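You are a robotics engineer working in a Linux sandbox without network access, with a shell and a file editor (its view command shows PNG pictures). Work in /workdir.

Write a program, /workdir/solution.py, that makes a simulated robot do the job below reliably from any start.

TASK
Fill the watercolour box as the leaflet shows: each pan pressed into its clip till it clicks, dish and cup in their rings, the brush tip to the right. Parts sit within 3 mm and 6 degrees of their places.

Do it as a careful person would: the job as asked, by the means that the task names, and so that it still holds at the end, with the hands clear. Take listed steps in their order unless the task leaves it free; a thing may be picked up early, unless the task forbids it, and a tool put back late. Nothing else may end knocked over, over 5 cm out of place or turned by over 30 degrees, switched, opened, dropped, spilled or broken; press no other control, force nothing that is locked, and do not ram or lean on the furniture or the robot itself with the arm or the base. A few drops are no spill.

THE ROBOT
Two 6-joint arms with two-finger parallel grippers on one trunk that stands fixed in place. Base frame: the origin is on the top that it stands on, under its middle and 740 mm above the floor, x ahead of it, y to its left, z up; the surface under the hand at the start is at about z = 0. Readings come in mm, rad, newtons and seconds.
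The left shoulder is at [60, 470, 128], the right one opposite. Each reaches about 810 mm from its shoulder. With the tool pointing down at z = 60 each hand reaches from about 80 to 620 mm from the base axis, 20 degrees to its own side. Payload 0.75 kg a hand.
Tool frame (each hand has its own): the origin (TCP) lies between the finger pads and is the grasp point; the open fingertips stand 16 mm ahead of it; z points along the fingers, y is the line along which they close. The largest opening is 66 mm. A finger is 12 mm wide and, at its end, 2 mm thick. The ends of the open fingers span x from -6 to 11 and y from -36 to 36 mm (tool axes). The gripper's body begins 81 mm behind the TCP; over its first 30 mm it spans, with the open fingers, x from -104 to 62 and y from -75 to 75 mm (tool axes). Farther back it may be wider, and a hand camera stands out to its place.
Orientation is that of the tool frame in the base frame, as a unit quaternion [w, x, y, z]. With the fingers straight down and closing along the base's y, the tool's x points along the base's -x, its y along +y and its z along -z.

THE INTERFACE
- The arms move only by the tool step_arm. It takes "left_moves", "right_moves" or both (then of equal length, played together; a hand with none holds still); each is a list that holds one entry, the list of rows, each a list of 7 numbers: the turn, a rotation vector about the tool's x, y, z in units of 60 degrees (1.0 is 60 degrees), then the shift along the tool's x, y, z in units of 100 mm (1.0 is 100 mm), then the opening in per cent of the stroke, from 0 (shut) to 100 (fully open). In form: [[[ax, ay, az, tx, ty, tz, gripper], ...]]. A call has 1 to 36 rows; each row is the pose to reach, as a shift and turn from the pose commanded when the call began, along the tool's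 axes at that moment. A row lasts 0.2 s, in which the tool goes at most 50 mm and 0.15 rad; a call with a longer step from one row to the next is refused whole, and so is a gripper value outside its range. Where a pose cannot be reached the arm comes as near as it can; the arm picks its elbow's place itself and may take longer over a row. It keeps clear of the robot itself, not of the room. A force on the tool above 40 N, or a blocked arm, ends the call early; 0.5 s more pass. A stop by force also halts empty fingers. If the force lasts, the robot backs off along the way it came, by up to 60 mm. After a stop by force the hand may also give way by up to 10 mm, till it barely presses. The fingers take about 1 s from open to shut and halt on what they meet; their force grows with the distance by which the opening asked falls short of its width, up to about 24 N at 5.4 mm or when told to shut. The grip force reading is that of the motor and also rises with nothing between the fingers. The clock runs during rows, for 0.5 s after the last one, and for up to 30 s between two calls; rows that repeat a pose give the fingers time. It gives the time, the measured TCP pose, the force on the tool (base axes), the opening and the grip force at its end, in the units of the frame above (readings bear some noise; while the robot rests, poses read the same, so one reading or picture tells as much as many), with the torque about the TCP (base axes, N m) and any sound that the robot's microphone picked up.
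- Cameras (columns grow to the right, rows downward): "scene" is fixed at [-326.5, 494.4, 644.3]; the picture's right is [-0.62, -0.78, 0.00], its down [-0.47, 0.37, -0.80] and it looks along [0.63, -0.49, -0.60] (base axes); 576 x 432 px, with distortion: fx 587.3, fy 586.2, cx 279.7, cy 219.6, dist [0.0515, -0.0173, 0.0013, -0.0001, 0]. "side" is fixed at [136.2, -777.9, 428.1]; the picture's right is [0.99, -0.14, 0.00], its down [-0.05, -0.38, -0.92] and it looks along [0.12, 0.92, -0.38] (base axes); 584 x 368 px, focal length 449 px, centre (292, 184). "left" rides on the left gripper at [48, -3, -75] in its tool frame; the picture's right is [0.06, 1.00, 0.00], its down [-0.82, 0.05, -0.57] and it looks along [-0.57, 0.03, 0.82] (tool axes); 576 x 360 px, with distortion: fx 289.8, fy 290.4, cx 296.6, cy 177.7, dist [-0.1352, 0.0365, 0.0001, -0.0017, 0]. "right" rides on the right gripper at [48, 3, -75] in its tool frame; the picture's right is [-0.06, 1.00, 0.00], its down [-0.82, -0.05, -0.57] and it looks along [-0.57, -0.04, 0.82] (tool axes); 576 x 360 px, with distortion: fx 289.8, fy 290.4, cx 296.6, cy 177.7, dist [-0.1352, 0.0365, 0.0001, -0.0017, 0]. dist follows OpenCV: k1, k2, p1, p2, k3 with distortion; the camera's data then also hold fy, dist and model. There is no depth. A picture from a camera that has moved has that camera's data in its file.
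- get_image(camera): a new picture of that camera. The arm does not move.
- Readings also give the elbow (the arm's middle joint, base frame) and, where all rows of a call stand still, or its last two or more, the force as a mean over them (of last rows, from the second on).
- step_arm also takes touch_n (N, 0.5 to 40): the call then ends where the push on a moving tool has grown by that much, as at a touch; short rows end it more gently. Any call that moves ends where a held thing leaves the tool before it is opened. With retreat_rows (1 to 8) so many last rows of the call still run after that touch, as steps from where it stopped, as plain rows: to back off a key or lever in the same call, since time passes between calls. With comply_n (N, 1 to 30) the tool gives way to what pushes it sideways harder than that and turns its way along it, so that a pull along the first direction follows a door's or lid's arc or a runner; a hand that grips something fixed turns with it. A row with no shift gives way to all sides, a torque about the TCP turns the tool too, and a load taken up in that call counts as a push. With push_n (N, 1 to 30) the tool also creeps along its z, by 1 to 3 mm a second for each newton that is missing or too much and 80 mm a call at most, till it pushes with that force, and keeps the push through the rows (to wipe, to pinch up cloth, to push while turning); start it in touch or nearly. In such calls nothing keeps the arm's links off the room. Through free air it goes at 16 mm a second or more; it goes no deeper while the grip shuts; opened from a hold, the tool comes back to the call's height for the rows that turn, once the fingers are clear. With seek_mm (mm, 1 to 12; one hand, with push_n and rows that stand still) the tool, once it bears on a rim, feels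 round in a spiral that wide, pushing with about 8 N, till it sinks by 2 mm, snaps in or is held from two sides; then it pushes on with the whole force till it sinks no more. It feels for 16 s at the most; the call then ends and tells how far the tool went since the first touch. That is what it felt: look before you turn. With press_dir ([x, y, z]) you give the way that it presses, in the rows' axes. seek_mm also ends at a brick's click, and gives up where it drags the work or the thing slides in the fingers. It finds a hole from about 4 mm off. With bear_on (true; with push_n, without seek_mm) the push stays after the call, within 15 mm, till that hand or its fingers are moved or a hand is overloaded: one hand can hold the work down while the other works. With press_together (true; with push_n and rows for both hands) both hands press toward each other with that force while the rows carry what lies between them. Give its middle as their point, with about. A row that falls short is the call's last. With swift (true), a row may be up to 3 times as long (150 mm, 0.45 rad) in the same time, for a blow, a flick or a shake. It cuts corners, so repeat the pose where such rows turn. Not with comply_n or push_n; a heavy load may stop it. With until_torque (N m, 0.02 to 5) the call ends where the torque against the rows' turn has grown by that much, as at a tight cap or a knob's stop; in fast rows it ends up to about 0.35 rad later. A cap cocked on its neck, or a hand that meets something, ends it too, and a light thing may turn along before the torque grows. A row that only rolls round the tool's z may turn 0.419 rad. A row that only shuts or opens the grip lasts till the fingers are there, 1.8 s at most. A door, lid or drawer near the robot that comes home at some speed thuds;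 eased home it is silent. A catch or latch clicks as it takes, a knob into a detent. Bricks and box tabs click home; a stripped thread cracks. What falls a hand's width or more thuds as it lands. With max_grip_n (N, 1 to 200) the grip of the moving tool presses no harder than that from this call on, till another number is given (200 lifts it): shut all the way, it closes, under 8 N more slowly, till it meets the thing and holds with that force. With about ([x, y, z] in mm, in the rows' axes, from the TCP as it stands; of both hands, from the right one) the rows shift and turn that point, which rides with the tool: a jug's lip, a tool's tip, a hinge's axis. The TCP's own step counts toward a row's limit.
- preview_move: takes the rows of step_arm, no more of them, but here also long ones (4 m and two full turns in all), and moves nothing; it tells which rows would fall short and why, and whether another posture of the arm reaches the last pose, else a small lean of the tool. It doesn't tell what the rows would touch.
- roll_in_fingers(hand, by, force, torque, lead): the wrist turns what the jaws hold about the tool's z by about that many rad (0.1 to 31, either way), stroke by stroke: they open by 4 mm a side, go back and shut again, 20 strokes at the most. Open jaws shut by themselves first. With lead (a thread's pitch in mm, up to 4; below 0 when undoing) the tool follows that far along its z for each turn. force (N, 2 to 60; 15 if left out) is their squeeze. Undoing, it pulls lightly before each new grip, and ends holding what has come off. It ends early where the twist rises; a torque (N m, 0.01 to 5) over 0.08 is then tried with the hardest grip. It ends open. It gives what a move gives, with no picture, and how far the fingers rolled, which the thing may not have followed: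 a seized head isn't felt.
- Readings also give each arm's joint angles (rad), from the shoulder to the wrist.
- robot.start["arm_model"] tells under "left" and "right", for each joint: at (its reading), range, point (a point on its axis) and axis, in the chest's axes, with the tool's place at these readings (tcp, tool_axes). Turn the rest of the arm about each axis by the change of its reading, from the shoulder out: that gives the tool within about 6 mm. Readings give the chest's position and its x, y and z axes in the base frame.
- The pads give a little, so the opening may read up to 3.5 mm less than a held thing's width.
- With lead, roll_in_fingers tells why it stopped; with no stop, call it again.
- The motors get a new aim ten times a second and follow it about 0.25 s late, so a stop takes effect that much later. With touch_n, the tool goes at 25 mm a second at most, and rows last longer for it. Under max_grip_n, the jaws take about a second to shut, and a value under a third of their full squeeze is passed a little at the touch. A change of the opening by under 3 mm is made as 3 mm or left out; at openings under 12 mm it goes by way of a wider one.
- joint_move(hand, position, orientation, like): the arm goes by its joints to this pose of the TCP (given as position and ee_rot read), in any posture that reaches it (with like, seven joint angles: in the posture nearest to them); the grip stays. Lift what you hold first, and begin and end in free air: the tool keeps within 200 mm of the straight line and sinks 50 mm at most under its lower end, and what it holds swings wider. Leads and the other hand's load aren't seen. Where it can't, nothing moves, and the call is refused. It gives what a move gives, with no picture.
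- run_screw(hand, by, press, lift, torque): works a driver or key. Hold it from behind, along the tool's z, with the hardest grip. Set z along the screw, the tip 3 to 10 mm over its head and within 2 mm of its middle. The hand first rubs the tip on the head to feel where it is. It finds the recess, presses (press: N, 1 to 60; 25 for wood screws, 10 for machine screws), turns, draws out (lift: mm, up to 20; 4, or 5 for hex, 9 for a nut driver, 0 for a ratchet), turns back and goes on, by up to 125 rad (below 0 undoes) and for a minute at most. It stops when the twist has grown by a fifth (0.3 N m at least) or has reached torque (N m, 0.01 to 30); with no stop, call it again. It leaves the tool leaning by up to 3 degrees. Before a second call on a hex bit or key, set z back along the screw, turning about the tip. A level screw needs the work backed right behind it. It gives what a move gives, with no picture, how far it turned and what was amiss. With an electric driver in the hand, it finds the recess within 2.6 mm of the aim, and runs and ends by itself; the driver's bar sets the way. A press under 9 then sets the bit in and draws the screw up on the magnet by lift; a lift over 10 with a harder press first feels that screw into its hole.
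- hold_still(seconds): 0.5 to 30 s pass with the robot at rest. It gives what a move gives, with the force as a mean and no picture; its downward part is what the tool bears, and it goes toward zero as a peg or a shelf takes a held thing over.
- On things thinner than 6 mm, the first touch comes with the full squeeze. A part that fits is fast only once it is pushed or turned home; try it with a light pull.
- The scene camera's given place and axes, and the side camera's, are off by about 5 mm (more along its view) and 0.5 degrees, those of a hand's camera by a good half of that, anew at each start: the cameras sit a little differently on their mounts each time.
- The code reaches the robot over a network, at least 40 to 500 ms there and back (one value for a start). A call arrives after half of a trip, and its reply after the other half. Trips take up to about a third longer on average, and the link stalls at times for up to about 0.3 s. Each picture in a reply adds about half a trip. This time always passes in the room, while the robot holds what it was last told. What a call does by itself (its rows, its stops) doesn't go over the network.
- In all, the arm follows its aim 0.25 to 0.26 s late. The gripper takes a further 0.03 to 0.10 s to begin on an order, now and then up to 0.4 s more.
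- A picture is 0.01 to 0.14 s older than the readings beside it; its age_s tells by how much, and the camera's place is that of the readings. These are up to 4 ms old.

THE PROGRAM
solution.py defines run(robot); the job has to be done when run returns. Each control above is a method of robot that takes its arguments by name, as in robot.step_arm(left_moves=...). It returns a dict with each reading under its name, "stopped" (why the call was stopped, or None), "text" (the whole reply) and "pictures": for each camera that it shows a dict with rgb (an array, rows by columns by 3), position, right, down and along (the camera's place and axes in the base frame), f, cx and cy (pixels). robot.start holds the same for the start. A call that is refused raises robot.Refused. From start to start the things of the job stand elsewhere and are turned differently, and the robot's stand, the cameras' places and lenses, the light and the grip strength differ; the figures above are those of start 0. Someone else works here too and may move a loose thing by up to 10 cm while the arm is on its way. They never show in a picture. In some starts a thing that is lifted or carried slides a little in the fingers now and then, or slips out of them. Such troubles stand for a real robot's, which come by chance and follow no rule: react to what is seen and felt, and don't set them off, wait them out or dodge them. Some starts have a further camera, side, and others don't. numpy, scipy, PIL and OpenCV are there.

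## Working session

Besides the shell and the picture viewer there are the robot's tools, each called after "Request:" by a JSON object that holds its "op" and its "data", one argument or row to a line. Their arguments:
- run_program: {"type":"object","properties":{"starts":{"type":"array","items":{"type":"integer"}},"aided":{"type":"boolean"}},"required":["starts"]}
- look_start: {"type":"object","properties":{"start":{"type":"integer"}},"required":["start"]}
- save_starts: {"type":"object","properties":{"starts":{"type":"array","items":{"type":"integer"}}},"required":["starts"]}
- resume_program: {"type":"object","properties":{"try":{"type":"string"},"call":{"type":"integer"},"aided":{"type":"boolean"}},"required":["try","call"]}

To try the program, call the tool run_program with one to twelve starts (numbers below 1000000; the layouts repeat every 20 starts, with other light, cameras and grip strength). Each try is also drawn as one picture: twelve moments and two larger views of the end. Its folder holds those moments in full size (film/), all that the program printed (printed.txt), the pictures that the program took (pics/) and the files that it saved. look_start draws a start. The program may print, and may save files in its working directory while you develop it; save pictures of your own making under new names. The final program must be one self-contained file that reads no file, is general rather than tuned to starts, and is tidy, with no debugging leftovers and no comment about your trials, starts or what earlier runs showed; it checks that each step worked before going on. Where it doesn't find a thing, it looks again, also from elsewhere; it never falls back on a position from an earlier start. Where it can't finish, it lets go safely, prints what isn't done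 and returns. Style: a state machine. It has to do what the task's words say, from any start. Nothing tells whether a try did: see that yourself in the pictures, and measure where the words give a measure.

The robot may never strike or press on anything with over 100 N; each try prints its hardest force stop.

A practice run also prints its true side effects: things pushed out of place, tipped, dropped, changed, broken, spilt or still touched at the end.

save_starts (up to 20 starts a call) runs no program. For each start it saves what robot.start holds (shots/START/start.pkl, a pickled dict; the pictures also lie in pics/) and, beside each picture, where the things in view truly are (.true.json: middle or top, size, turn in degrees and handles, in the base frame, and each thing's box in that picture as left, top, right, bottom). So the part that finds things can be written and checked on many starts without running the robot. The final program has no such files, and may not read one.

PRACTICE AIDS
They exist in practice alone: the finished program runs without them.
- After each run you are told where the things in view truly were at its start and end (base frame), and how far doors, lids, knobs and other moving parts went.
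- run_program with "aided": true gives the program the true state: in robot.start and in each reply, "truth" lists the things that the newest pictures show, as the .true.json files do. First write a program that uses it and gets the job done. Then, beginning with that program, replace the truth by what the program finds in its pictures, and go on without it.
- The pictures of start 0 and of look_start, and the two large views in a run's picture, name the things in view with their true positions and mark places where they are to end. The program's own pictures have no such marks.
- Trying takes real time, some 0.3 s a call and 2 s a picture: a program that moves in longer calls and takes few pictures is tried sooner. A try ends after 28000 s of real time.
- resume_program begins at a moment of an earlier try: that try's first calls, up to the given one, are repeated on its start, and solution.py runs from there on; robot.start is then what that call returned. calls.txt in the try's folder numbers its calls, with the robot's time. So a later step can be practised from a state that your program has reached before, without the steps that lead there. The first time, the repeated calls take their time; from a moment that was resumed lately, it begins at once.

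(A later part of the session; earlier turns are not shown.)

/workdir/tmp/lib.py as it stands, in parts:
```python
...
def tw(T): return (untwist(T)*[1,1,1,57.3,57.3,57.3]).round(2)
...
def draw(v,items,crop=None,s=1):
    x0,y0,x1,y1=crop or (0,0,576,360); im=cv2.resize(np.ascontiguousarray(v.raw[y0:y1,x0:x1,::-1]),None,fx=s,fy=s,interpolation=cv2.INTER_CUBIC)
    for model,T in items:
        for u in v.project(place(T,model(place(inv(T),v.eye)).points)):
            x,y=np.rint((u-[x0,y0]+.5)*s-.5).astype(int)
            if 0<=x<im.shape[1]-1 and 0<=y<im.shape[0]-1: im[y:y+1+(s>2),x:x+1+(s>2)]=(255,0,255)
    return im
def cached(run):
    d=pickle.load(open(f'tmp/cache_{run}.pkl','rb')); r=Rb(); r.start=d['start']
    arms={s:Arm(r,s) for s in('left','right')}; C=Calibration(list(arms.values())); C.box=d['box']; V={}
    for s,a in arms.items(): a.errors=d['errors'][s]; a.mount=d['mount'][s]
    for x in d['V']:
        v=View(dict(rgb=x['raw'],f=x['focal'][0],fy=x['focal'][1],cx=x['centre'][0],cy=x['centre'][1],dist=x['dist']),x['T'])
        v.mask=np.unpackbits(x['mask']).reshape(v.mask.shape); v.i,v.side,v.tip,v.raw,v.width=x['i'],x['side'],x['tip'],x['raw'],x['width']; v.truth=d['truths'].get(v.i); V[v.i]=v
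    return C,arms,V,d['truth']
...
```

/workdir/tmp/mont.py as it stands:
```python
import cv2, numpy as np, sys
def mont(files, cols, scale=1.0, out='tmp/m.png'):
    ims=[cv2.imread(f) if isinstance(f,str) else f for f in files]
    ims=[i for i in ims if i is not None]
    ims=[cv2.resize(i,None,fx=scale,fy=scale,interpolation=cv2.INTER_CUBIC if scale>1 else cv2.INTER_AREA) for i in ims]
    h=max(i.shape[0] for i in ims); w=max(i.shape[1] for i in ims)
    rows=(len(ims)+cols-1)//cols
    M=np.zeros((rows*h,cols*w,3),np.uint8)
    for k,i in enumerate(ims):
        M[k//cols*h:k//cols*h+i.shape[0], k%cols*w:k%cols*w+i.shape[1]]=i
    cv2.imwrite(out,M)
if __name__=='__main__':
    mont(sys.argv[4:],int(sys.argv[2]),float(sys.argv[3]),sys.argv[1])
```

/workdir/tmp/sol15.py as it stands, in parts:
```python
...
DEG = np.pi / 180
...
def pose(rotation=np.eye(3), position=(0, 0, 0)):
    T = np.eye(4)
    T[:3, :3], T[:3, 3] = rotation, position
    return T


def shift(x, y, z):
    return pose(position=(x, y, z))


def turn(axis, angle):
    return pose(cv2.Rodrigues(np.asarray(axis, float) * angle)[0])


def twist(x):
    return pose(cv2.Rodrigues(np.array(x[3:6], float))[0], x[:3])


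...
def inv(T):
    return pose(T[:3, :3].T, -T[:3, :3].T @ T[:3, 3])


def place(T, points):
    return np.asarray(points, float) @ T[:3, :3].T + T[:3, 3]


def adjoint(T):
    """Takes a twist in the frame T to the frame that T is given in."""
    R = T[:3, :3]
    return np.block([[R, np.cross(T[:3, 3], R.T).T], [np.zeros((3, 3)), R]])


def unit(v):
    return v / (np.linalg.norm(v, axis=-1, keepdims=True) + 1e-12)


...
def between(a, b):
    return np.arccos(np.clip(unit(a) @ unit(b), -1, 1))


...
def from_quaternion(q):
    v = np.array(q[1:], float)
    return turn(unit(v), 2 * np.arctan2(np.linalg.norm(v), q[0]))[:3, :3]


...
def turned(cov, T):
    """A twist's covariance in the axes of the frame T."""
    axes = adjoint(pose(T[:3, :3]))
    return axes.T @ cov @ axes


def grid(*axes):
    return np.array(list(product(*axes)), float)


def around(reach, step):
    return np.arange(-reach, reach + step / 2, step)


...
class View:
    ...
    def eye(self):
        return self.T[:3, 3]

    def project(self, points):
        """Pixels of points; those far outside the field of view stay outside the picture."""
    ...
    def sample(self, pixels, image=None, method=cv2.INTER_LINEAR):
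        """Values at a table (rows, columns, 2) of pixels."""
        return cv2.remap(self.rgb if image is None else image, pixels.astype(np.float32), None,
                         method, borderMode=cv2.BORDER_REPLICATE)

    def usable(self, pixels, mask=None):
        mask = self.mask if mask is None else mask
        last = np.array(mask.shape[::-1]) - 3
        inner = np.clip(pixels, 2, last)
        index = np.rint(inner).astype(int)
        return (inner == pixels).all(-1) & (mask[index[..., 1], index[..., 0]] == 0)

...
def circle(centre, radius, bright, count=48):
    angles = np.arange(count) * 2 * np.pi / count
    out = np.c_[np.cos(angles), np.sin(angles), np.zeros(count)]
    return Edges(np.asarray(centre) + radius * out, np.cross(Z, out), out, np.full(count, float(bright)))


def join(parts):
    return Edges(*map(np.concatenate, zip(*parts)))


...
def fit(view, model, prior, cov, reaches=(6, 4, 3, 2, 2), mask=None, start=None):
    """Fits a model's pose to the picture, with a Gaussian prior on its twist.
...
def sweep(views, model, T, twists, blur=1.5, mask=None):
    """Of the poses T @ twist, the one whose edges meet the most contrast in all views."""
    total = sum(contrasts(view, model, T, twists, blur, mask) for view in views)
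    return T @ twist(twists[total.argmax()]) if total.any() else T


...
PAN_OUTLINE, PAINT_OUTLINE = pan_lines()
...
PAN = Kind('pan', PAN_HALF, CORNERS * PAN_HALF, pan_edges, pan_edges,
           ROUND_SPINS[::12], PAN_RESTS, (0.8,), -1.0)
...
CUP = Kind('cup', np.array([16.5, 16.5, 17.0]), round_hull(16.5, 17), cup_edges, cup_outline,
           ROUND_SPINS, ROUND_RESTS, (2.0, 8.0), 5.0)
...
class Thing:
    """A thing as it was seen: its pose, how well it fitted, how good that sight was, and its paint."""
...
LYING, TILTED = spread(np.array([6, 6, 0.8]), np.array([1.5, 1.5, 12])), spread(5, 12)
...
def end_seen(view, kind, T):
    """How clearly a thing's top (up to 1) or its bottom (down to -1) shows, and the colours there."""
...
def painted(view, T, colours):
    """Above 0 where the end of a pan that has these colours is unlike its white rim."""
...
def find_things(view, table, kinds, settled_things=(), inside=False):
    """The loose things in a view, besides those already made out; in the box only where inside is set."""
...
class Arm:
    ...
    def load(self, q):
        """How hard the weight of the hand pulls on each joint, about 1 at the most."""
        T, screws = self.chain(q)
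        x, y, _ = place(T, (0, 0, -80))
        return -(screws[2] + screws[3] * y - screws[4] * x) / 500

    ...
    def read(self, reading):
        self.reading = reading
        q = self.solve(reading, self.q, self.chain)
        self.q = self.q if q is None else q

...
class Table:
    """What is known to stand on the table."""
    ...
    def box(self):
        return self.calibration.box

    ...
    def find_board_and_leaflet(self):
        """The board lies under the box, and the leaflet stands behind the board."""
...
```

View /workdir/tmp/a.png

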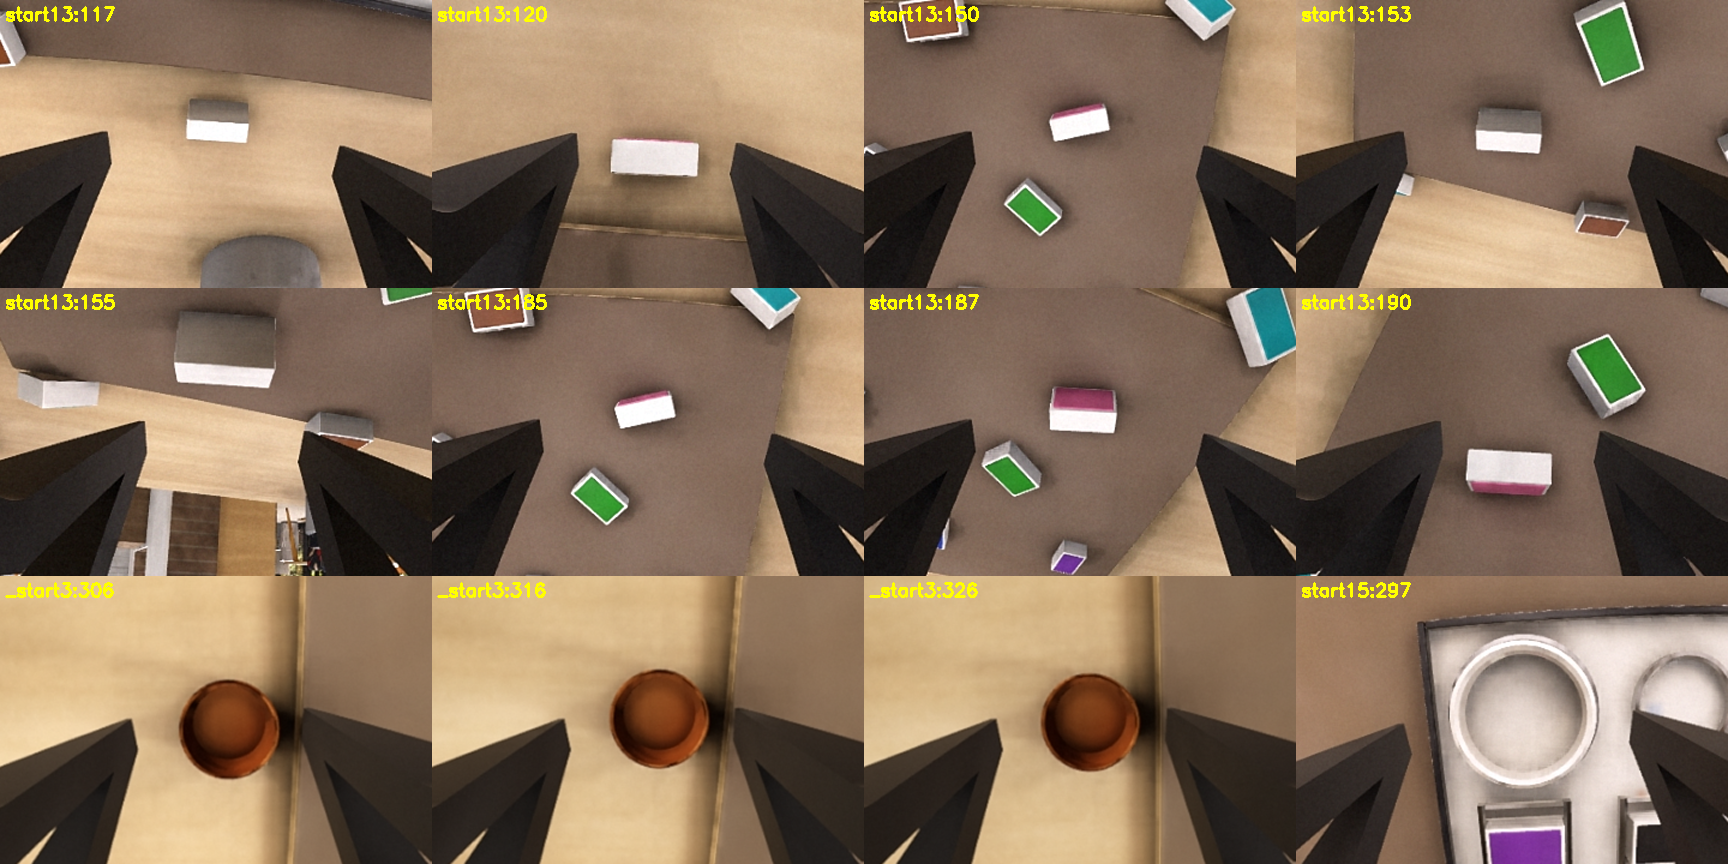

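```bash
cd /workdir && cat tmp/r1.py tmp/cache.py; ls tmp/cache_*; df -h . | tail -1; du -sh runs
```

```text
exec(open('tmp/lib.py').read())
NAMES={'pan':'paint pan','dish':'porcelain mixing dish','cup':'copper water cup','brush':'pocket brush'}
for run in sys.argv[1:]:
    C,arms,V,truth=cached(run); tb=Table(C); tb.views=[v for i,v in V.items() if i<=56][2:]; tb.find_board_and_leaflet()
    t0=[t for t in truth if 'paint box' in t['name']][0]; W=C.box@inv(shift(*t0['centre'][:2],0)@turn(Z,(t0['yaw']+90)*DEG))
    n=bad=0; allT=[]; found=set(); t1=time.time()
    for i,v in V.items():
        if i>260: break
        if i<20 or 29<i<47: continue
        if i>56 and v.width<31: continue
        for f in find_things(v,tb,[PAN,DISH,CUP,BRUSH]):
            n+=1; c=[(np.hypot(*(place(W,t['centre'])-f.middle)[:2]),k,t) for k,t in enumerate(v.truth) if t['name']==NAMES[f.kind.name]]
            d,_,t=min(c,default=(99,0,None)); tilt=between(f.T[:3,2],Z)/DEG
            if d>8 or abs(tilt-t['tilt'])>25 and f.kind is not BRUSH:
                bad+=1; print('  ',run,i,f.kind.name,f.middle.round(),round(tilt),round(f.score,2),'q',round(f.quality*1e3,1),'el',round(unit(v.eye-f.middle)[2],2),f.paint,'|',round(d),t and (t['centre'],t['tilt']))
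            elif i<=56: found.add(tuple(t['centre']))
    print(run,n,bad,'survey found',len(found),round(time.time()-t1),flush=True)
# caches calibrated views of runs
exec(open('tmp/lib.py').read())
import os
for run in sys.argv[1:]:
    C,arms,V,truth=load(run)
    out=dict(box=C.box,truth=truth,V=[dict(i=v.i,side=v.side,tip=v.tip,T=v.T,raw=v.raw,width=v.width,focal=v.focal,centre=v.centre,dist=v.dist,mask=np.packbits(v.mask)) for v in V],
      errors={s:a.errors for s,a in arms.items()},mount={s:a.mount for s,a in arms.items()})
    st,log=pickle.load(open(f'runs/{run}/log.pkl','rb')); out['start']={k:v for k,v in st.items()}
    out['truths']={i+1:r.get('truth') for i,(n,kw,r) in enumerate(log) if not isinstance(r,tuple) and r.get('truth') and n=='get_image'}
    pickle.dump(out,open(f'tmp/cache_{run}.pkl','wb')); print(run,len(V))
tmp/cache_012_start0.pkl
tmp/cache_013_start14.pkl
tmp/cache_013_start4.pkl
tmp/cache_013_start6.pkl
tmp/cache_014_start13.pkl
tmp/cache_014_start15.pkl
tmp/cache_014_start17.pkl
tmp/cache_014_start18.pkl
tmp/cache_014_start4.pkl
tmp/cache_014_start5.pkl
tmp/cache_014_start6.pkl
tmp/cache_014_start8.pkl
/dev/vda        252G  8.3G   73G  11% /
3.6G	runs
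```

```bash
cd /workdir && export OMP_NUM_THREADS=1 OPENBLAS_NUM_THREADS=1 && (time python3 tmp/cache.py 015_start1 015_start2 015_start3 015_start5 015_start7 015_start8 > tmp/c1.txt 2>&1 &) ; time python3 tmp/cache.py 015_start9 015_start10 015_start13 015_start15 015_start17 015_start18; sleep 20; cat tmp/c1.txt
```

```text
015_start9 83
015_start10 83
015_start13 95
015_start15 243
015_start17 89
015_start18 87
015_start1 84
015_start2 81
015_start3 91
015_start5 83
015_start7 86
015_start8 136
real	1m15.288s
user	1m7.133s
sys	0m3.874s

real	1m20.083s
user	1m10.217s
sys	0m5.273s
```

```bash
cd /workdir && export OMP_NUM_THREADS=1 OPENBLAS_NUM_THREADS=1 && cat > tmp/u3.py <<'E'
exec(open('tmp/lib.py').read())
out=[]
for run in sys.argv[2:]:
    C,arms,V,truth=cached(run); tb=Table(C); tb.views=[v for i,v in V.items() if i<=56][2:]; tb.find_board_and_leaflet()
    t0=[t for t in truth if 'paint box' in t['name']][0]; W=C.box@inv(shift(*t0['centre'][:2],0)@turn(Z,(t0['yaw']+90)*DEG))
    for i,v in V.items():
        if i>330: break
        if i<20 or 29<i<47 or v.side!='left' or not v.truth: continue
        if i>56 and v.width<31: continue
        for f in find_things(v,tb,[PAN]):
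            c=[(np.hypot(*(place(W,t['centre'])-f.middle)[:2]),k,t) for k,t in enumerate(v.truth) if t['name']=='paint pan']
            d,_,t=min(c,default=(99,0,None))
            if d>8: continue
            clear,col=end_seen(v,PAN,f.T)
            if col is None or clear==0: continue
            ends = PAINT_OUTLINE.points * [1, 1, np.sign(clear)]
            across = v.sample(v.project(place(f.T, ends[:, None] + np.arange(-1, 3, 0.5)[:, None]* PAINT_OUTLINE.across[:, None])))
            u=v.project(f.middle); r=int(290*22/np.linalg.norm(v.eye-f.middle))
            crop=cv2.resize(cv2.getRectSubPix(v.raw,(2*r,2*r),tuple(map(float,u))),(80,80))
            out.append(dict(run=run,i=i,tilt=t['tilt'],ftilt=between(f.T[:3,2],Z)/DEG,clear=clear,col=col,across=across,white=v.white,crop=crop,old=painted(v,f.T,col),score=f.score,T=f.T))
    print(run,len(out),flush=True)
pickle.dump(out,open(sys.argv[1],'wb'))
E
(python3 tmp/u3.py tmp/ends1.pkl 015_start1 015_start2 015_start3 015_start5 015_start7 015_start8 012_start0 013_start14 014_start4 014_start13 > tmp/c1.txt 2>&1 &) ; time python3 tmp/u3.py tmp/ends2.pkl 015_start9 015_start10 015_start13 015_start15 015_start17 015_start18 014_start6 014_start8 014_start18 014_start17; sleep 15; cat tmp/c1.txt
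```

```text
015_start9 50
015_start10 104
015_start13 196
015_start15 239
015_start17 291
015_start18 359
014_start6 398
014_start8 430
014_start18 493
014_start17 599
015_start1 46
015_start2 98
015_start3 149
015_start5 201
015_start7 257
015_start8 328
012_start0 384
013_start14 429
014_start4 523
014_start13 623
real	3m59.598s
user	3m41.691s
sys	0m5.502s
```

```bash
cd /workdir && export OMP_NUM_THREADS=1 OPENBLAS_NUM_THREADS=1 && cat > tmp/u4.py <<'E'
import pickle,numpy as np,cv2,sys
np.set_printoptions(suppress=True,linewidth=200,precision=2)
D=pickle.load(open('tmp/ends1.pkl','rb'))+pickle.load(open('tmp/ends2.pkl','rb'))
S=[d for d in D if d['tilt']>60 and abs(d['clear'])>0.2]
print(len(D),len(S)); ims=[]
for k,d in enumerate(S):
    im=cv2.resize(np.ascontiguousarray(d['crop'][:,:,::-1]),(110,110)); cv2.putText(im,f"{k} {'T' if d['clear']>0 else 'B'} {d['old']:.1f}",(2,12),0,0.42,(0,255,255),1); ims.append(im)
while len(ims)%14: ims.append(ims[0]*0)
cv2.imwrite('tmp/a.png',np.vstack([np.hstack(ims[i:i+14]) for i in range(0,len(ims),14)]))
E
python3 tmp/u4.py
```

```text
1222 18
```

```bash
cd /workdir && export OMP_NUM_THREADS=1 OPENBLAS_NUM_THREADS=1 && sed -i "s/d\['tilt'\]>60 and abs(d\['clear'\])>0.2/(d['tilt']>30 or d['ftilt']>30)/; s/%14/%7/; s/i+14/i+7/; s/len(ims),14/len(ims),7/; s/(110,110)/(160,160)/" tmp/u4.py && cat >> tmp/u4.py <<'E'
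def feats(d):
    a=d['across']; top=a[np.arange(len(a)),a.min(2).argmax(1)]; m=np.median(d['col'],0)
    b=a[:,:6]; near=b[np.arange(len(b)),b.min(2).argmax(1)]
    return m,np.percentile(top,75,axis=0),np.percentile(near,50,axis=0)
for k,d in enumerate(S):
    m,r75,n50=feats(d); print(k,d['run'][4:],d['i'],d['tilt'],round(d['ftilt']),round(d['clear'],1),m.round(),'r75',m/r75,'n50',m/n50,round(d['white']))
U=[d for d in D if d['tilt']<=30 and d['ftilt']<=30 and d['clear']>0.5]
F=[feats(d) for d in U]; r=np.array([m/a for m,a,b in F]); n=np.array([m/b for m,a,b in F])
sat=1-r.min(1)/r.max(1); k=np.where(sat<0.3)[0]
print('low-sat',len(k),'of',len(U)); dark=k[r[k].max(1)<0.7]; print('dark: r75 max',np.sort(r[dark].max(1))[-10:],'n50',np.sort(n[dark].max(1))[-10:])
for j in k[r[k].max(1)>=0.7][:14]: print(U[j]['run'],F[j][0].round(),r[j],n[j])
E
python3 tmp/u4.py
```

```text
1222 33
0 start5 48 30 31 0.6 [ 89. 250. 248.] r75 [0.36 0.98 0.98] n50 [0.37 0.98 1.01] 255
1 start5 188 29 30 1.0 [ 65. 254. 254.] r75 [0.26 1.   1.  ] n50 [0.26 1.   1.01] 247
2 start4 48 180 180 -1.0 [223. 212. 197.] r75 [1. 1. 1.] n50 [1.   1.   1.01] 195
3 start4 79 180 180 -1.0 [210. 200. 186.] r75 [1.   1.   1.01] n50 [1.   1.01 1.02] 162
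4 start4 81 180 180 -1.0 [197. 185. 168.] r75 [0.98 0.97 0.96] n50 [0.99 0.99 0.99] 181
5 start4 96 90 90 1.0 [104.  90.  75.] r75 [0.49 0.45 0.4 ] n50 [0.98 0.98 0.98] 175
6 start4 98 90 90 1.0 [159.  93.  60.] r75 [0.79 0.5  0.35] n50 [1.02 1.01 0.97] 178
7 start4 100 90 90 -1.0 [145.  59.  21.] r75 [0.65 0.29 0.11] n50 [0.95 0.53 0.24] 189
8 start4 119 90 90 0.1 [144.  59.  17.] r75 [0.71 0.35 0.11] n50 [1.1  0.6  0.21] 186
9 start4 127 90 90 1.0 [146.  54.   4.] r75 [0.66 0.26 0.02] n50 [1.   0.47 0.05] 174
10 start4 130 90 90 1.0 [166.  96.  57.] r75 [0.9  0.57 0.38] n50 [1.02 1.02 0.99] 158
11 start13 48 37 32 1.0 [ 32. 139. 147.] r75 [0.16 0.67 0.72] n50 [0.18 0.74 0.81] 195
12 start13 50 37 35 1.0 [ 29. 144. 152.] r75 [0.12 0.62 0.66] n50 [0.14 0.68 0.73] 218
13 start13 75 37 37 1.0 [ 23. 134. 142.] r75 [0.1  0.59 0.64] n50 [0.11 0.62 0.67] 204
14 start13 121 36 32 1.0 [ 36. 146. 154.] r75 [0.17 0.65 0.69] n50 [0.2  0.74 0.8 ] 201
15 start13 123 36 34 1.0 [ 26. 136. 144.] r75 [0.13 0.64 0.69] n50 [0.14 0.69 0.75] 211
16 start13 48 37 32 1.0 [ 33. 138. 146.] r75 [0.17 0.68 0.73] n50 [0.2  0.75 0.82] 195
17 start13 50 37 34 1.0 [ 29. 144. 152.] r75 [0.13 0.63 0.67] n50 [0.14 0.68 0.74] 218
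18 start13 76 37 37 1.0 [ 22. 133. 141.] r75 [0.1  0.61 0.65] n50 [0.11 0.63 0.68] 204
19 start13 133 180 180 -1.0 [255. 250. 250.] r75 [1.   0.99 0.99] n50 [1. 1. 1.] 237
20 start13 136 180 180 -1.0 [254. 254. 254.] r75 [1. 1. 1.] n50 [1. 1. 1.] 239
21 start13 138 180 180 -1.0 [244. 234. 234.] r75 [0.99 0.97 0.98] n50 [1.   0.99 0.99] 235
22 start13 153 90 90 1.0 [118. 107. 100.] r75 [0.47 0.44 0.41] n50 [0.97 0.99 0.99] 217
23 start13 167 180 180 -1.0 [254. 254. 254.] r75 [1. 1. 1.] n50 [1. 1. 1.] 234
24 start13 170 180 180 -1.0 [254. 254. 254.] r75 [1. 1. 1.] n50 [1. 1. 1.] 249
25 start13 172 180 180 -1.0 [254. 248. 247.] r75 [1.   0.99 0.99] n50 [1. 1. 1.] 247
26 start13 187 90 90 1.0 [148.  63.  94.] r75 [0.58 0.26 0.38] n50 [0.88 0.44 0.64] 199
27 start13 190 90 90 0.5 [145.  67.  93.] r75 [0.66 0.33 0.45] n50 [0.92 0.5  0.7 ] 217
28 start13 272 35 35 1.0 [ 44. 143. 151.] r75 [0.21 0.65 0.7 ] n50 [0.21 0.67 0.71] 195
29 start13 274 35 38 1.0 [ 24. 123. 131.] r75 [0.12 0.58 0.62] n50 [0.12 0.6  0.64] 183
30 start15 54 90 90 -0.1 [203. 185. 167.] r75 [0.92 0.9  0.88] n50 [1.   1.01 1.02] 211
31 start15 138 90 90 1.0 [68. 29. 67.] r75 [0.29 0.13 0.32] n50 [0.47 0.24 0.63] 181
32 start17 48 25 82 -0.4 [241. 228. 212.] r75 [1.   1.01 0.98] n50 [1.05 1.06 1.08] 181
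low-sat 163 of 1185
dark: r75 max [0.32 0.34 0.35 0.35 0.36 0.39 0.4  0.4  0.47 0.61] n50 [0.33 0.34 0.36 0.36 0.37 0.4  0.41 0.43 0.48 0.61]
015_start1 [230. 140. 173.] [1.01 0.71 0.88] [1.02 0.73 0.9 ]
015_start2 [254. 183. 216.] [1.   0.75 0.9 ] [1.   0.81 0.95]
015_start3 [225. 143. 179.] [0.99 0.73 0.9 ] [1.01 0.75 0.93]
015_start5 [254. 244. 254.] [1.   0.96 1.  ] [1.   0.96 1.  ]
015_start5 [254. 217. 254.] [1.   0.86 1.  ] [1.   0.86 1.  ]
015_start5 [255. 224. 255.] [1.   0.88 1.  ] [1.   0.88 1.  ]
015_start7 [246. 141. 171.] [1.   0.74 0.9 ] [1.02 0.75 0.92]
015_start8 [212. 125. 152.] [0.97 0.69 0.85] [0.98 0.71 0.88]
014_start4 [213. 125. 149.] [1.   0.71 0.87] [1.01 0.73 0.89]
015_start10 [224. 127. 160.] [1.   0.71 0.9 ] [1.02 0.75 0.94]
015_start15 [223. 137. 164.] [1.02 0.77 0.91] [1.03 0.79 0.93]
015_start18 [253. 161. 191.] [1.01 0.75 0.9 ] [1.02 0.78 0.93]
014_start8 [229. 136. 165.] [0.99 0.69 0.85] [1.   0.71 0.9 ]
014_start8 [221. 131. 158.] [0.97 0.68 0.83] [1.   0.73 0.89]
```

View /workdir/tmp/a.png

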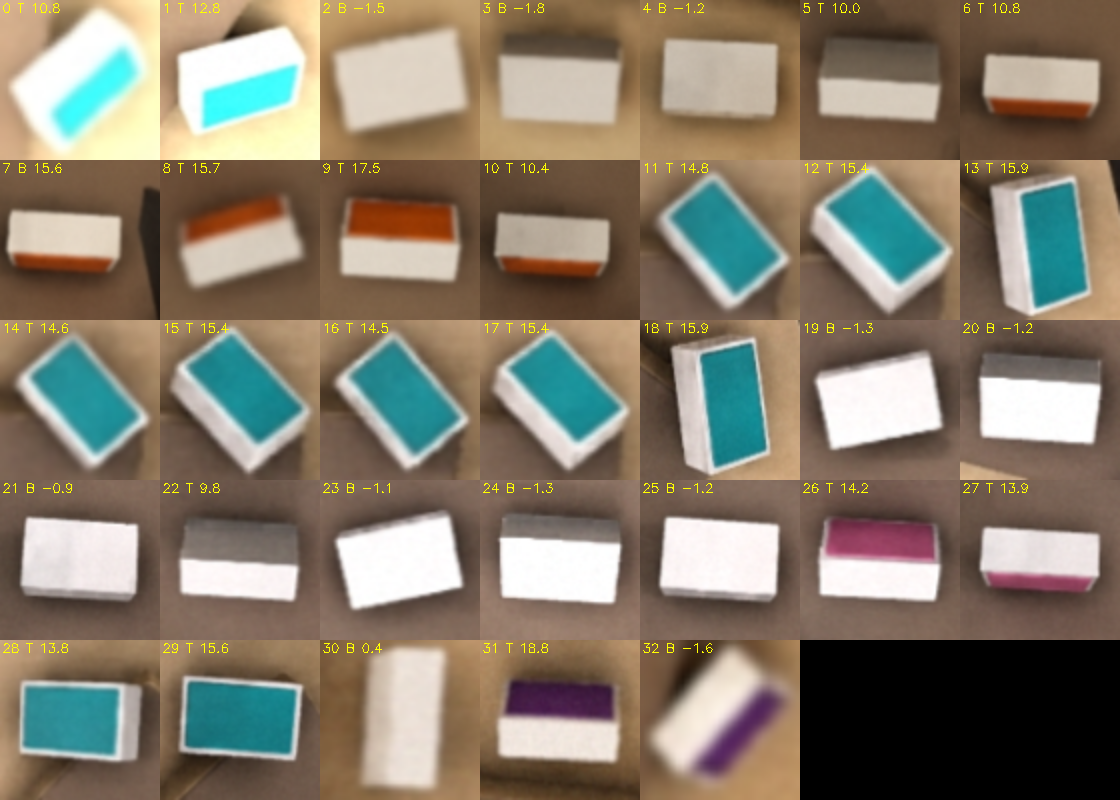

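```bash
cd /workdir && export OMP_NUM_THREADS=1 OPENBLAS_NUM_THREADS=1 && cat > tmp/u5.py <<'E'
import pickle,numpy as np
np.set_printoptions(suppress=True,linewidth=200,precision=1)
D=pickle.load(open('tmp/ends1.pkl','rb'))+pickle.load(open('tmp/ends2.pkl','rb'))
def new(d):
    a=d['across'][:,:6]; rim=a[np.arange(len(a)),a.min(2).argmax(1)]+1; m=np.median(d['col'],0)+1
    red,green,blue=tint=m/np.percentile(rim,75,axis=0)
    return max((0.8-(m/np.median(rim,0)).min())/0.05,(0.67-tint.min()/tint.max())/0.05,(min(red,blue)-green-0.01)/0.008)
S=[d for d in D if d['tilt']>30 or d['ftilt']>30]; print([(k,round(float(new(d)),1)) for k,d in enumerate(S)])
U=[d for d in D if d['tilt']<=30 and d['ftilt']<=30]; print(np.sort([new(d) for d in U])[:20])
E
python3 tmp/u5.py; cat > tmp/u6.py <<'E'
exec(open('tmp/lib.py').read())
C,arms,V,truth=cached('015_start3'); tb=Table(C); tb.views=[v for i,v in V.items() if i<=56][2:]; tb.find_board_and_leaflet()
ims=[]
for i in (306,316,326):
    v=V[i]; th=Thing(CUP,shift(371,-471.5,17))
    shifts = grid(around(12, 1.5), around(12, 1.5), (0,), (0,), (0,), around(8, 4) * DEG)
    T = sweep([v], CUP.edges, th.T, shifts @ adjoint(pose(th.T[:3, :3])), 2.0)
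    f=fit(v,CUP.edges,T,turned(LYING,T),(12,4,3,2,2)); print(i,tw(T),tw(f.T),f.score,f.count)
    ims.append(draw(v,[(CUP.edges,f.T)],(240,120,360,240),4))
cv2.imwrite('tmp/a.png',np.hstack(ims))
E
python3 tmp/u6.py
```

```text
[(0, 8.5), (1, 10.7), (2, -1.5), (3, -1.8), (4, -2.7), (5, -3.2), (6, 4.3), (7, 11.0), (8, 11.5), (9, 14.9), (10, 5.0), (11, 12.2), (12, 13.1), (13, 13.8), (14, 12.0), (15, 13.1), (16, 12.0), (17, 13.1), (18, 13.8), (19, -1.3), (20, -1.2), (21, -0.9), (22, -3.4), (23, -1.1), (24, -1.3), (25, -1.2), (26, 14.9), (27, 14.3), (28, 11.6), (29, 13.5), (30, -3.7), (31, 20.5), (32, -4.9)]
[3.5 4.1 4.2 4.4 4.6 4.8 5.1 5.1 5.4 6.3 6.5 6.6 6.7 6.8 6.9 7.  7.1 7.3 7.4 7.4]
306 [ 371. -470.   17.    0.    0.    0.] [ 370.63 -469.57   17.65    0.02   -0.21   -0.12] 0.5 45
316 [ 371. -470.   17.    0.    0.    0.] [ 370.66 -468.93   17.37   -0.22   -0.38   -0.06] 0.6888888888888889 62
326 [ 371. -470.   17.    0.    0.    0.] [ 372.25 -469.08   17.41   -0.07   -0.06   -0.09] 0.5555555555555556 50
```

View /workdir/tmp/a.png

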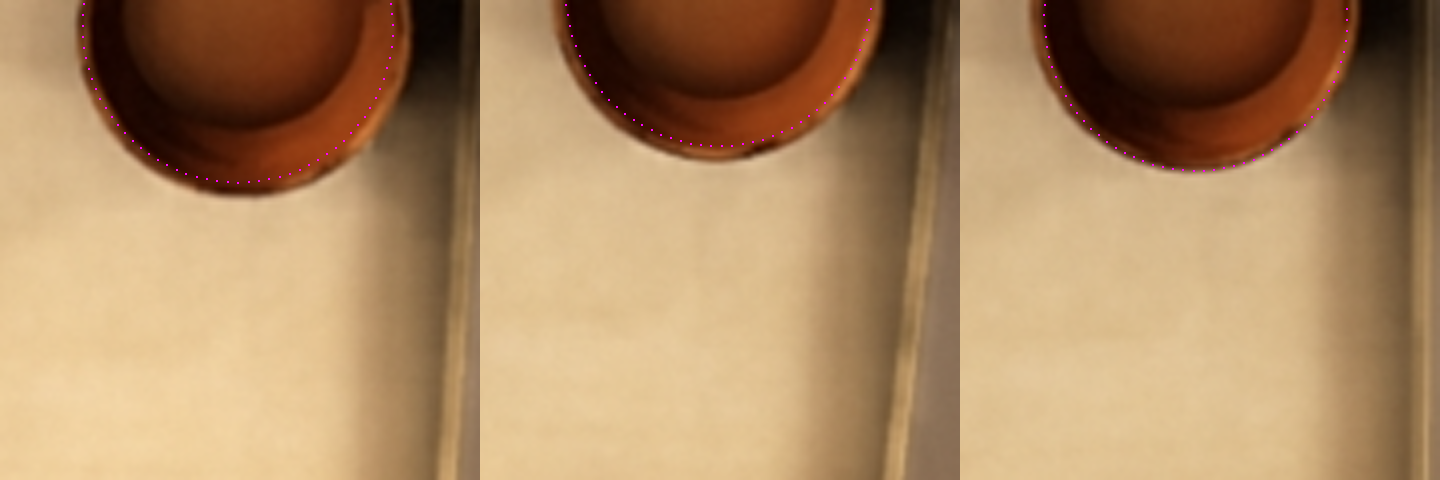

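```bash
cd /workdir && export OMP_NUM_THREADS=1 OPENBLAS_NUM_THREADS=1 && cat > tmp/u7.py <<'E'
exec(open('tmp/lib.py').read())
ims=[]
def loose(eye): return join([circle(16.8*Z,16.4,0,90)])
for run in '015_start1 015_start2 015_start3 015_start5 015_start7 015_start9 015_start10 015_start13 015_start15 015_start17 015_start18 012_start0 013_start14 013_start4 013_start6'.split():
    C,arms,V,truth=cached(run)
    t0=[t for t in truth if 'paint box' in t['name']][0]; W=C.box@inv(shift(*t0['centre'][:2],0)@turn(Z,(t0['yaw']+90)*DEG)); out=[]
    for i,v in V.items():
        if v.side!='right' or not v.truth or v.width<40 or (run=='015_start15' and i>330): continue
        for t in v.truth:
            if t['name']!='copper water cup' or t['tilt']>10: continue
            c=place(W,t['centre']); 
            if np.hypot(*(c-C.box[:3,3])[:2])<110 or unit(v.eye-c)[2]<0.6 or not v.usable(v.project(place(shift(*c),CUP.hull))).mean()>0.7: continue
            r=[]
            for m in (cup_edges,cup_outline,loose):
                shifts = grid(around(7.5, 1.5), around(7.5, 1.5), (0,), (0,), (0,), (0,))
                T = sweep([v], m, shift(*c), shifts, 2.0); f=fit(v,m,T,turned(LYING,T),(min(12,int(1500/np.linalg.norm(v.eye-c))),4,3,2,2)); r.append(f)
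            print(run[4:],i,int(np.linalg.norm(v.eye-c)),'z',t['centre'][2],[round(float(f.score),2) for f in r],(r[1].T-r[0].T)[:3,3].round(1))
E
python3 tmp/u7.py
```

```text
start1 28 297 z 29.0 [0.91, 0.79, 0.91] [ 0.3  0.4 -0.1]
start1 323 164 z 29.0 [0.64, 0.56, 0.9] [-0.1  0.1 -0.6]
start1 325 138 z 29.0 [0.66, 0.71, 0.72] [-0.5 -0.4 -0.8]
start2 24 401 z 29.0 [0.97, 1.0, 0.97] [-0.5  0.1 -0.1]
start2 26 332 z 29.0 [0.87, 0.84, 1.0] [-0.5  0.1 -0.1]
start2 28 284 z 29.0 [0.97, 0.69, 0.9] [-0.8  0.2 -0.1]
start2 296 135 z 29.0 [0.73, 0.78, 0.66] [ 0.5  0.5 -0.5]
start3 28 354 z 17.0 [0.69, 0.7, 1.0] [ 0.3  0.3 -0.1]
start3 306 133 z 17.0 [0.54, 0.78, 0.97] [ 0.   0.7 -0.6]
start3 314 355 z 17.0 [0.7, 0.76, 1.0] [ 0.1  0.5 -0. ]
start3 316 135 z 17.0 [0.67, 0.8, 0.88] [ 0.4 -0.1 -0.1]
start3 324 356 z 17.0 [0.73, 0.77, 1.0] [ 0.1  0.4 -0.1]
start3 326 136 z 17.0 [0.56, 0.76, 0.96] [-0.9 -0.2 -0.3]
start5 24 384 z 29.0 [0.98, 0.88, 0.98] [-0.4  0.2 -0.1]
start5 26 320 z 29.0 [0.84, 0.81, 1.0] [-0.5  0.3 -0.1]
start5 28 279 z 29.0 [0.81, 0.8, 0.82] [0.4 1.  0. ]
start5 295 132 z 29.0 [0.79, 0.76, 0.77] [ 0.4  0.8 -0.1]
start7 24 379 z 29.0 [0.92, 0.87, 0.99] [-0.5  0.1 -0.1]
start7 26 313 z 29.0 [1.0, 0.67, 0.96] [-0.9 -0.2 -0.1]
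start7 28 275 z 29.0 [0.93, 0.53, 0.87] [-0.7  0.5 -0.1]
start7 320 177 z 29.0 [0.68, 0.69, 0.7] [-0.2 -0.2 -0.3]
start7 322 137 z 29.0 [0.82, 0.76, 0.62] [ 0.5  0.9 -0.4]
start9 22 416 z 29.0 [0.97, 0.97, 1.0] [-0.5  0.3 -0.1]
start9 28 296 z 29.0 [0.97, 0.77, 0.96] [ 0.3  0.4 -0.1]
start9 315 163 z 29.0 [0.66, 0.63, 0.88] [-0.1 -0.3 -0.4]
start9 317 136 z 29.0 [0.8, 0.67, 0.7] [ 0.3 -0.5 -0.1]
start10 22 388 z 29.0 [0.98, 0.96, 1.0] [-0.6  0.1 -0.1]
start10 24 319 z 29.0 [0.85, 0.77, 1.0] [-0.6  0.1 -0.1]
start10 26 273 z 29.0 [0.83, 0.61, 0.79] [-0.3  0.9 -0.1]
start10 28 263 z 29.0 [0.82, 0.72, 0.76] [-0.1  0.2 -0.2]
start10 310 140 z 29.0 [0.78, 0.68, 0.58] [-0.4 -0.8 -0.4]
start13 16 275 z 29.0 [0.78, 0.7, 0.9] [-0.2  0.6 -0.1]
start13 22 394 z 29.0 [0.95, 0.95, 1.0] [-0.6 -0.1 -0.1]
start13 24 324 z 29.0 [0.88, 0.87, 0.98] [-0.7 -0.2 -0.1]
start13 26 274 z 29.0 [0.86, 0.54, 0.88] [-1.   0.2 -0. ]
start13 28 259 z 29.0 [0.77, 0.75, 0.61] [ 0.  -0.8 -0.3]
start13 379 138 z 29.0 [0.84, 0.68, 0.77] [-0.8  0.2 -0.4]
start15 24 397 z 29.0 [0.97, 0.96, 0.91] [-0.5  0.2 -0.1]
start15 26 330 z 29.0 [0.88, 0.87, 0.96] [-0.5  0.3 -0.1]
start15 301 397 z 29.0 [0.97, 0.95, 0.99] [-0.5  0.1 -0.1]
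start15 303 329 z 29.0 [0.88, 0.93, 0.96] [-0.4  0.3 -0.1]
start15 311 328 z 29.0 [0.72, 0.74, 0.92] [0.2 0.5 0. ]
start15 321 319 z 29.0 [0.92, 0.97, 0.96] [-0.5 -0.1 -0.1]
start15 323 257 z 29.0 [0.98, 0.77, 0.99] [-0.5 -0.  -0.1]
start15 325 228 z 29.0 [0.86, 0.72, 0.78] [-0.4 -0.4 -0.2]
start17 22 341 z 29.0 [0.88, 0.87, 0.96] [-0.6 -0.2 -0.1]
start17 24 284 z 29.0 [0.84, 0.73, 0.89] [-0.5 -0.4 -0.1]
start17 26 258 z 29.0 [0.91, 0.82, 0.89] [-0.1  0.5 -0.2]
start17 333 312 z 29.0 [0.97, 0.83, 0.89] [-0.4  0.4 -0.1]
start17 335 270 z 29.0 [0.64, 0.69, 0.67] [-0.1  0.  -0.2]
start17 341 133 z 29.0 [0.73, 0.74, 0.7] [ 0.2  0.9 -0.1]
start18 24 365 z 29.0 [0.95, 0.9, 0.98] [-0.6  0.  -0.1]
start18 26 303 z 29.0 [0.97, 0.69, 0.94] [-1.   0.1 -0.1]
start18 28 274 z 29.0 [0.82, 0.52, 0.73] [ 0.3 -0.3 -0.2]
start18 351 127 z 29.0 [0.89, 0.54, 0.57] [-0.8 -0.2 -0.5]
start0 24 357 z 29.0 [0.93, 0.86, 1.0] [-0.6 -0.1 -0.1]
start0 26 292 z 29.0 [0.99, 0.66, 0.98] [-0.6 -0.3 -0.1]
start0 28 258 z 29.0 [0.56, 0.74, 0.62] [ 0.4  0.2 -0.1]
start0 309 129 z 29.0 [0.8, 0.61, 0.69] [-0.7 -0.2 -0.5]
start14 323 177 z 29.0 [0.99, 0.85, 0.71] [ 2.4  0.9 -0.1]
start14 325 132 z 29.0 [0.77, 0.74, 0.73] [-0.7  0.1 -0.5]
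start4 22 308 z 29.0 [0.99, 0.76, 0.98] [-0.9 -0.2 -0.1]
start4 24 265 z 29.0 [0.83, 0.61, 0.68] [-0.5  0.3 -0.1]
start4 504 358 z 29.0 [0.88, 0.81, 1.0] [-0.7  0.1 -0.1]
start4 506 295 z 29.0 [0.98, 0.72, 0.94] [-1.  -0.4 -0. ]
start4 508 261 z 29.0 [0.77, 0.54, 0.77] [ 3.  -1.6 -0. ]
start4 512 134 z 29.0 [0.92, 0.46, 0.83] [-0.2 -0.6 -0.6]
start6 16 316 z 29.0 [0.87, 0.9, 0.84] [-0.   0.1  0. ]
start6 24 371 z 29.0 [0.99, 1.0, 1.0] [-0.5  0.3 -0. ]
start6 28 292 z 29.0 [0.98, 0.57, 0.97] [-0.2  0.7 -0.1]
start6 358 136 z 29.0 [0.78, 0.5, 0.7] [ 0.4 -0.6 -0.3]
start6 395 176 z 29.0 [0.97, 0.72, 0.8] [-0.3 -1.2 -0.1]
start6 397 134 z 29.0 [0.88, 0.47, 0.73] [-0.1 -0.7 -0.6]
```

```bash
cd /workdir && export OMP_NUM_THREADS=1 OPENBLAS_NUM_THREADS=1 && cat > tmp/u8.py <<'E'
exec(open('tmp/lib.py').read())
import glob
for f in sorted(glob.glob('runs/015_*/log.pkl')):
    st,log=pickle.load(open(f,'rb')); cmd={}
    rd=lambda r,s: pose(from_quaternion(r[s+'_ee_rot']),r[s+'_position'])
    step=lambda x: twist(np.r_[np.array(x[3:6])*100,np.array(x[:3])*60*DEG])
    for i,(n,kw,r) in enumerate(log):
        if isinstance(r,tuple): continue
        if n=='joint_move': cmd[kw['hand']]=pose(from_quaternion(kw['orientation']),kw['position'])
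        if n=='step_arm':
            s=list(kw)[0][:-6]; cmd[s]=cmd[s]@step(kw[s+'_moves'][0][-1]) if s in cmd else np.eye(4)
            if 'out of reach' in r['text'] and log[i+1][0]=='step_arm':
                x=log[i+1][1][s+'_moves'][0][-1]; r2=log[i+1][2]
                A=rd(r,s)@step(x); B=cmd[s]@step(x); m=rd(r2,s)[:3,3]
                print(f[9:17],i+1,re.findall(r'short by.*rad',r['text'])[0][9:],'F before',log[i-1][2][s+'_force'][2],'jump',(rd(r,s)-rd(log[i-1][2],s))[:3,3].round(1),'A',(m-A[:3,3]).round(),'B',(m-B[:3,3]).round(),'rise',round((m-rd(r,s)[:3,3])[2]))
E
python3 tmp/u8.py
```

```text
start1/l 87 0.0 mm and 0.052 rad F before 11.4 jump [0.1 0.  0.1] A [ -7.   9. -27.] B [ -4.   4. -17.] rise 14
start1/l 112 0.0 mm and 0.052 rad F before 13.6 jump [0.  0.1 0.2] A [ -7.  11. -31.] B [ -4.   7. -21.] rise 6
start1/l 141 0.0 mm and 0.052 rad F before 12.0 jump [0.  0.5 0.2] A [ -6.   8. -31.] B [ -4.   5. -21.] rise 11
start1/l 164 0.0 mm and 0.052 rad F before 12.0 jump [0.1 0.8 0. ] A [ -4.   9. -33.] B [ -3.   6. -24.] rise 8
start1/l 185 0.0 mm and 0.052 rad F before 11.4 jump [0.1 0.4 0.2] A [ -5.   9. -34.] B [ -4.   5. -24.] rise 7
start1/l 295 0.0 mm and 0.052 rad F before 9.3 jump [-0.4  0.3  0.1] A [ -4.   9. -31.] B [ -3.   6. -22.] rise 14
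start13/ 92 0.0 mm and 0.052 rad F before 13.5 jump [-0.3 -0.2  0.1] A [ -6.   9. -29.] B [ -3.   5. -20.] rise 14
start13/ 242 0.0 mm and 0.052 rad F before 12.4 jump [-1.1  0.2  0.2] A [ -4.   8. -33.] B [ -3.   5. -26.] rise 14
start13/ 265 0.0 mm and 0.052 rad F before 12.1 jump [ 0.8  0.2 -0.4] A [ -4.   8. -22.] B [ -1.   4. -15.] rise 14
start13/ 289 0.0 mm and 0.052 rad F before 11.0 jump [0.1 0.1 0. ] A [ -5.  11. -26.] B [ -3.   6. -18.] rise 11
start13/ 311 0.0 mm and 0.052 rad F before 11.9 jump [-0.3 -0.2  0.1] A [ -4.   9. -27.] B [ -2.   4. -18.] rise 10
start17/ 119 0.0 mm and 0.052 rad F before 12.0 jump [ 0.6  0.3 -0.2] A [ -7.   9. -25.] B [ -3.   4. -16.] rise 16
start17/ 141 0.0 mm and 0.052 rad F before 11.0 jump [0.2 0.1 0.2] A [ -6.  10. -26.] B [ -3.   5. -17.] rise 14
start17/ 172 0.0 mm and 0.052 rad F before 10.6 jump [ 0.  -0.1  0.1] A [ -5.  10. -30.] B [ -3.   6. -21.] rise 11
start17/ 300 0.0 mm and 0.052 rad F before 14.1 jump [ 0.3 -0.3  0.2] A [ -3.   8. -29.] B [ -2.   4. -19.] rise 15
start18/ 210 0.0 mm and 0.052 rad F before 11.6 jump [ 0.5 -0.8  0.2] A [ -6.   9. -22.] B [ -4.   5. -14.] rise 18
start18/ 250 0.0 mm and 0.052 rad F before 13.0 jump [0. 0. 0.] A [ -6.  10. -27.] B [ -5.   6. -19.] rise 13
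start18/ 277 0.0 mm and 0.052 rad F before 11.2 jump [ 0.   0.  -0.1] A [ -5.   8. -26.] B [ -3.   4. -18.] rise 12
start18/ 300 0.0 mm and 0.052 rad F before 12.5 jump [0.  0.1 0. ] A [ -5.  10. -29.] B [ -4.   6. -21.] rise 10
start18/ 323 0.0 mm and 0.052 rad F before 10.7 jump [ 0.1  0.1 -0.1] A [ -6.   9. -35.] B [ -5.   5. -26.] rise 4
start7/l 147 0.0 mm and 0.052 rad F before 10.5 jump [0.3 0.4 0.1] A [ -7.   9. -30.] B [ -5.   6. -22.] rise 15
start7/l 168 0.0 mm and 0.052 rad F before 12.5 jump [-0.3 -0.1  0.4] A [ -6.   9. -30.] B [ -4.   5. -20.] rise 13
start7/l 211 0.0 mm and 0.052 rad F before 12.2 jump [0.  0.  1.2] A [ -6.  10. -24.] B [ -3.   5. -15.] rise 13
start7/l 239 0.0 mm and 0.052 rad F before 15.3 jump [ 0.1 -0.6  0.3] A [ -5.   9. -22.] B [ -2.   4. -12.] rise 14
start7/l 265 0.0 mm and 0.052 rad F before 12.1 jump [ 0.1 -0.3  0.3] A [ -5.  11. -27.] B [ -3.   6. -17.] rise 11
start7/l 288 0.0 mm and 0.052 rad F before 12.9 jump [0.  0.  0.2] A [ -4.  10. -31.] B [ -3.   6. -19.] rise 7
start8/l 76 0.0 mm and 0.052 rad F before 11.9 jump [ 0.5  0.4 -0.5] A [ -7.   8. -28.] B [ -4.   5. -19.] rise 12
start8/l 102 0.0 mm and 0.052 rad F before 13.0 jump [-0.2 -0.3  0.2] A [ -6.  10. -29.] B [ -4.   6. -19.] rise 9
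start8/l 134 0.0 mm and 0.07 rad F before 13.8 jump [-2.4 -1.8  1.4] A [ -5.  12. -35.] B [ -5.   5. -22.] rise 5
start8/l 182 0.0 mm and 0.052 rad F before 12.5 jump [-0.2 -0.2  0.1] A [ -5.   9. -29.] B [ -2.   5. -19.] rise 12
start8/l 221 0.0 mm and 0.052 rad F before 11.9 jump [-0.1  0.   0. ] A [ -3.   8. -31.] B [ -2.   4. -21.] rise 11
start8/l 242 0.0 mm and 0.052 rad F before 13.3 jump [-0.1  0.   0.1] A [ -4.   9. -35.] B [ -2.   5. -23.] rise 6
start8/l 585 0.0 mm and 0.052 rad F before 12.6 jump [ 0.  -0.2  0.1] A [ -4.   9. -28.] B [ -2.   6. -19.] rise 12
start8/l 662 0.0 mm and 0.052 rad F before 11.8 jump [-0.6 -0.3  0.2] A [ -5.  10. -33.] B [ -5.   6. -22.] rise 10
start8/l 694 0.0 mm and 0.052 rad F before 11.7 jump [0. 0. 0.] A [ -5.  10. -33.] B [ -4.   6. -22.] rise 8
start9/l 107 0.0 mm and 0.052 rad F before 14.8 jump [0.3 0.8 0.1] A [ -7.   7. -28.] B [ -5.   5. -20.] rise 14
start9/l 129 0.0 mm and 0.052 rad F before 13.2 jump [-0.5 -0.4  0.4] A [ -5.   8. -28.] B [ -3.   4. -19.] rise 11
start9/l 153 0.0 mm and 0.052 rad F before 13.1 jump [-0.5  0.1  0.2] A [ -5.  10. -33.] B [ -4.   7. -23.] rise 8
start9/l 174 0.0 mm and 0.052 rad F before 12.0 jump [-2.6 -0.2  0.5] A [ -4.   9. -34.] B [ -5.   5. -24.] rise 8
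start9/l 196 0.0 mm and 0.052 rad F before 12.3 jump [ 0.1 -0.9  0.2] A [ -6.  12. -25.] B [ -3.   7. -16.] rise 10
start9/l 222 0.0 mm and 0.052 rad F before 11.9 jump [-0.2 -0.3  0.2] A [ -6.  10. -27.] B [ -4.   5. -18.] rise 8
start9/l 244 0.0 mm and 0.052 rad F before 10.9 jump [-0.1  0.   0.1] A [ -5.  11. -28.] B [ -4.   7. -20.] rise 8
start9/l 263 0.0 mm and 0.052 rad F before 14.1 jump [-0.1  0.   0.2] A [ -4.   9. -29.] B [ -3.   4. -19.] rise 7
start9/l 284 0.0 mm and 0.052 rad F before 11.9 jump [-0.3  0.2  0.2] A [ -4.  12. -35.] B [ -3.   8. -24.] rise 5
```

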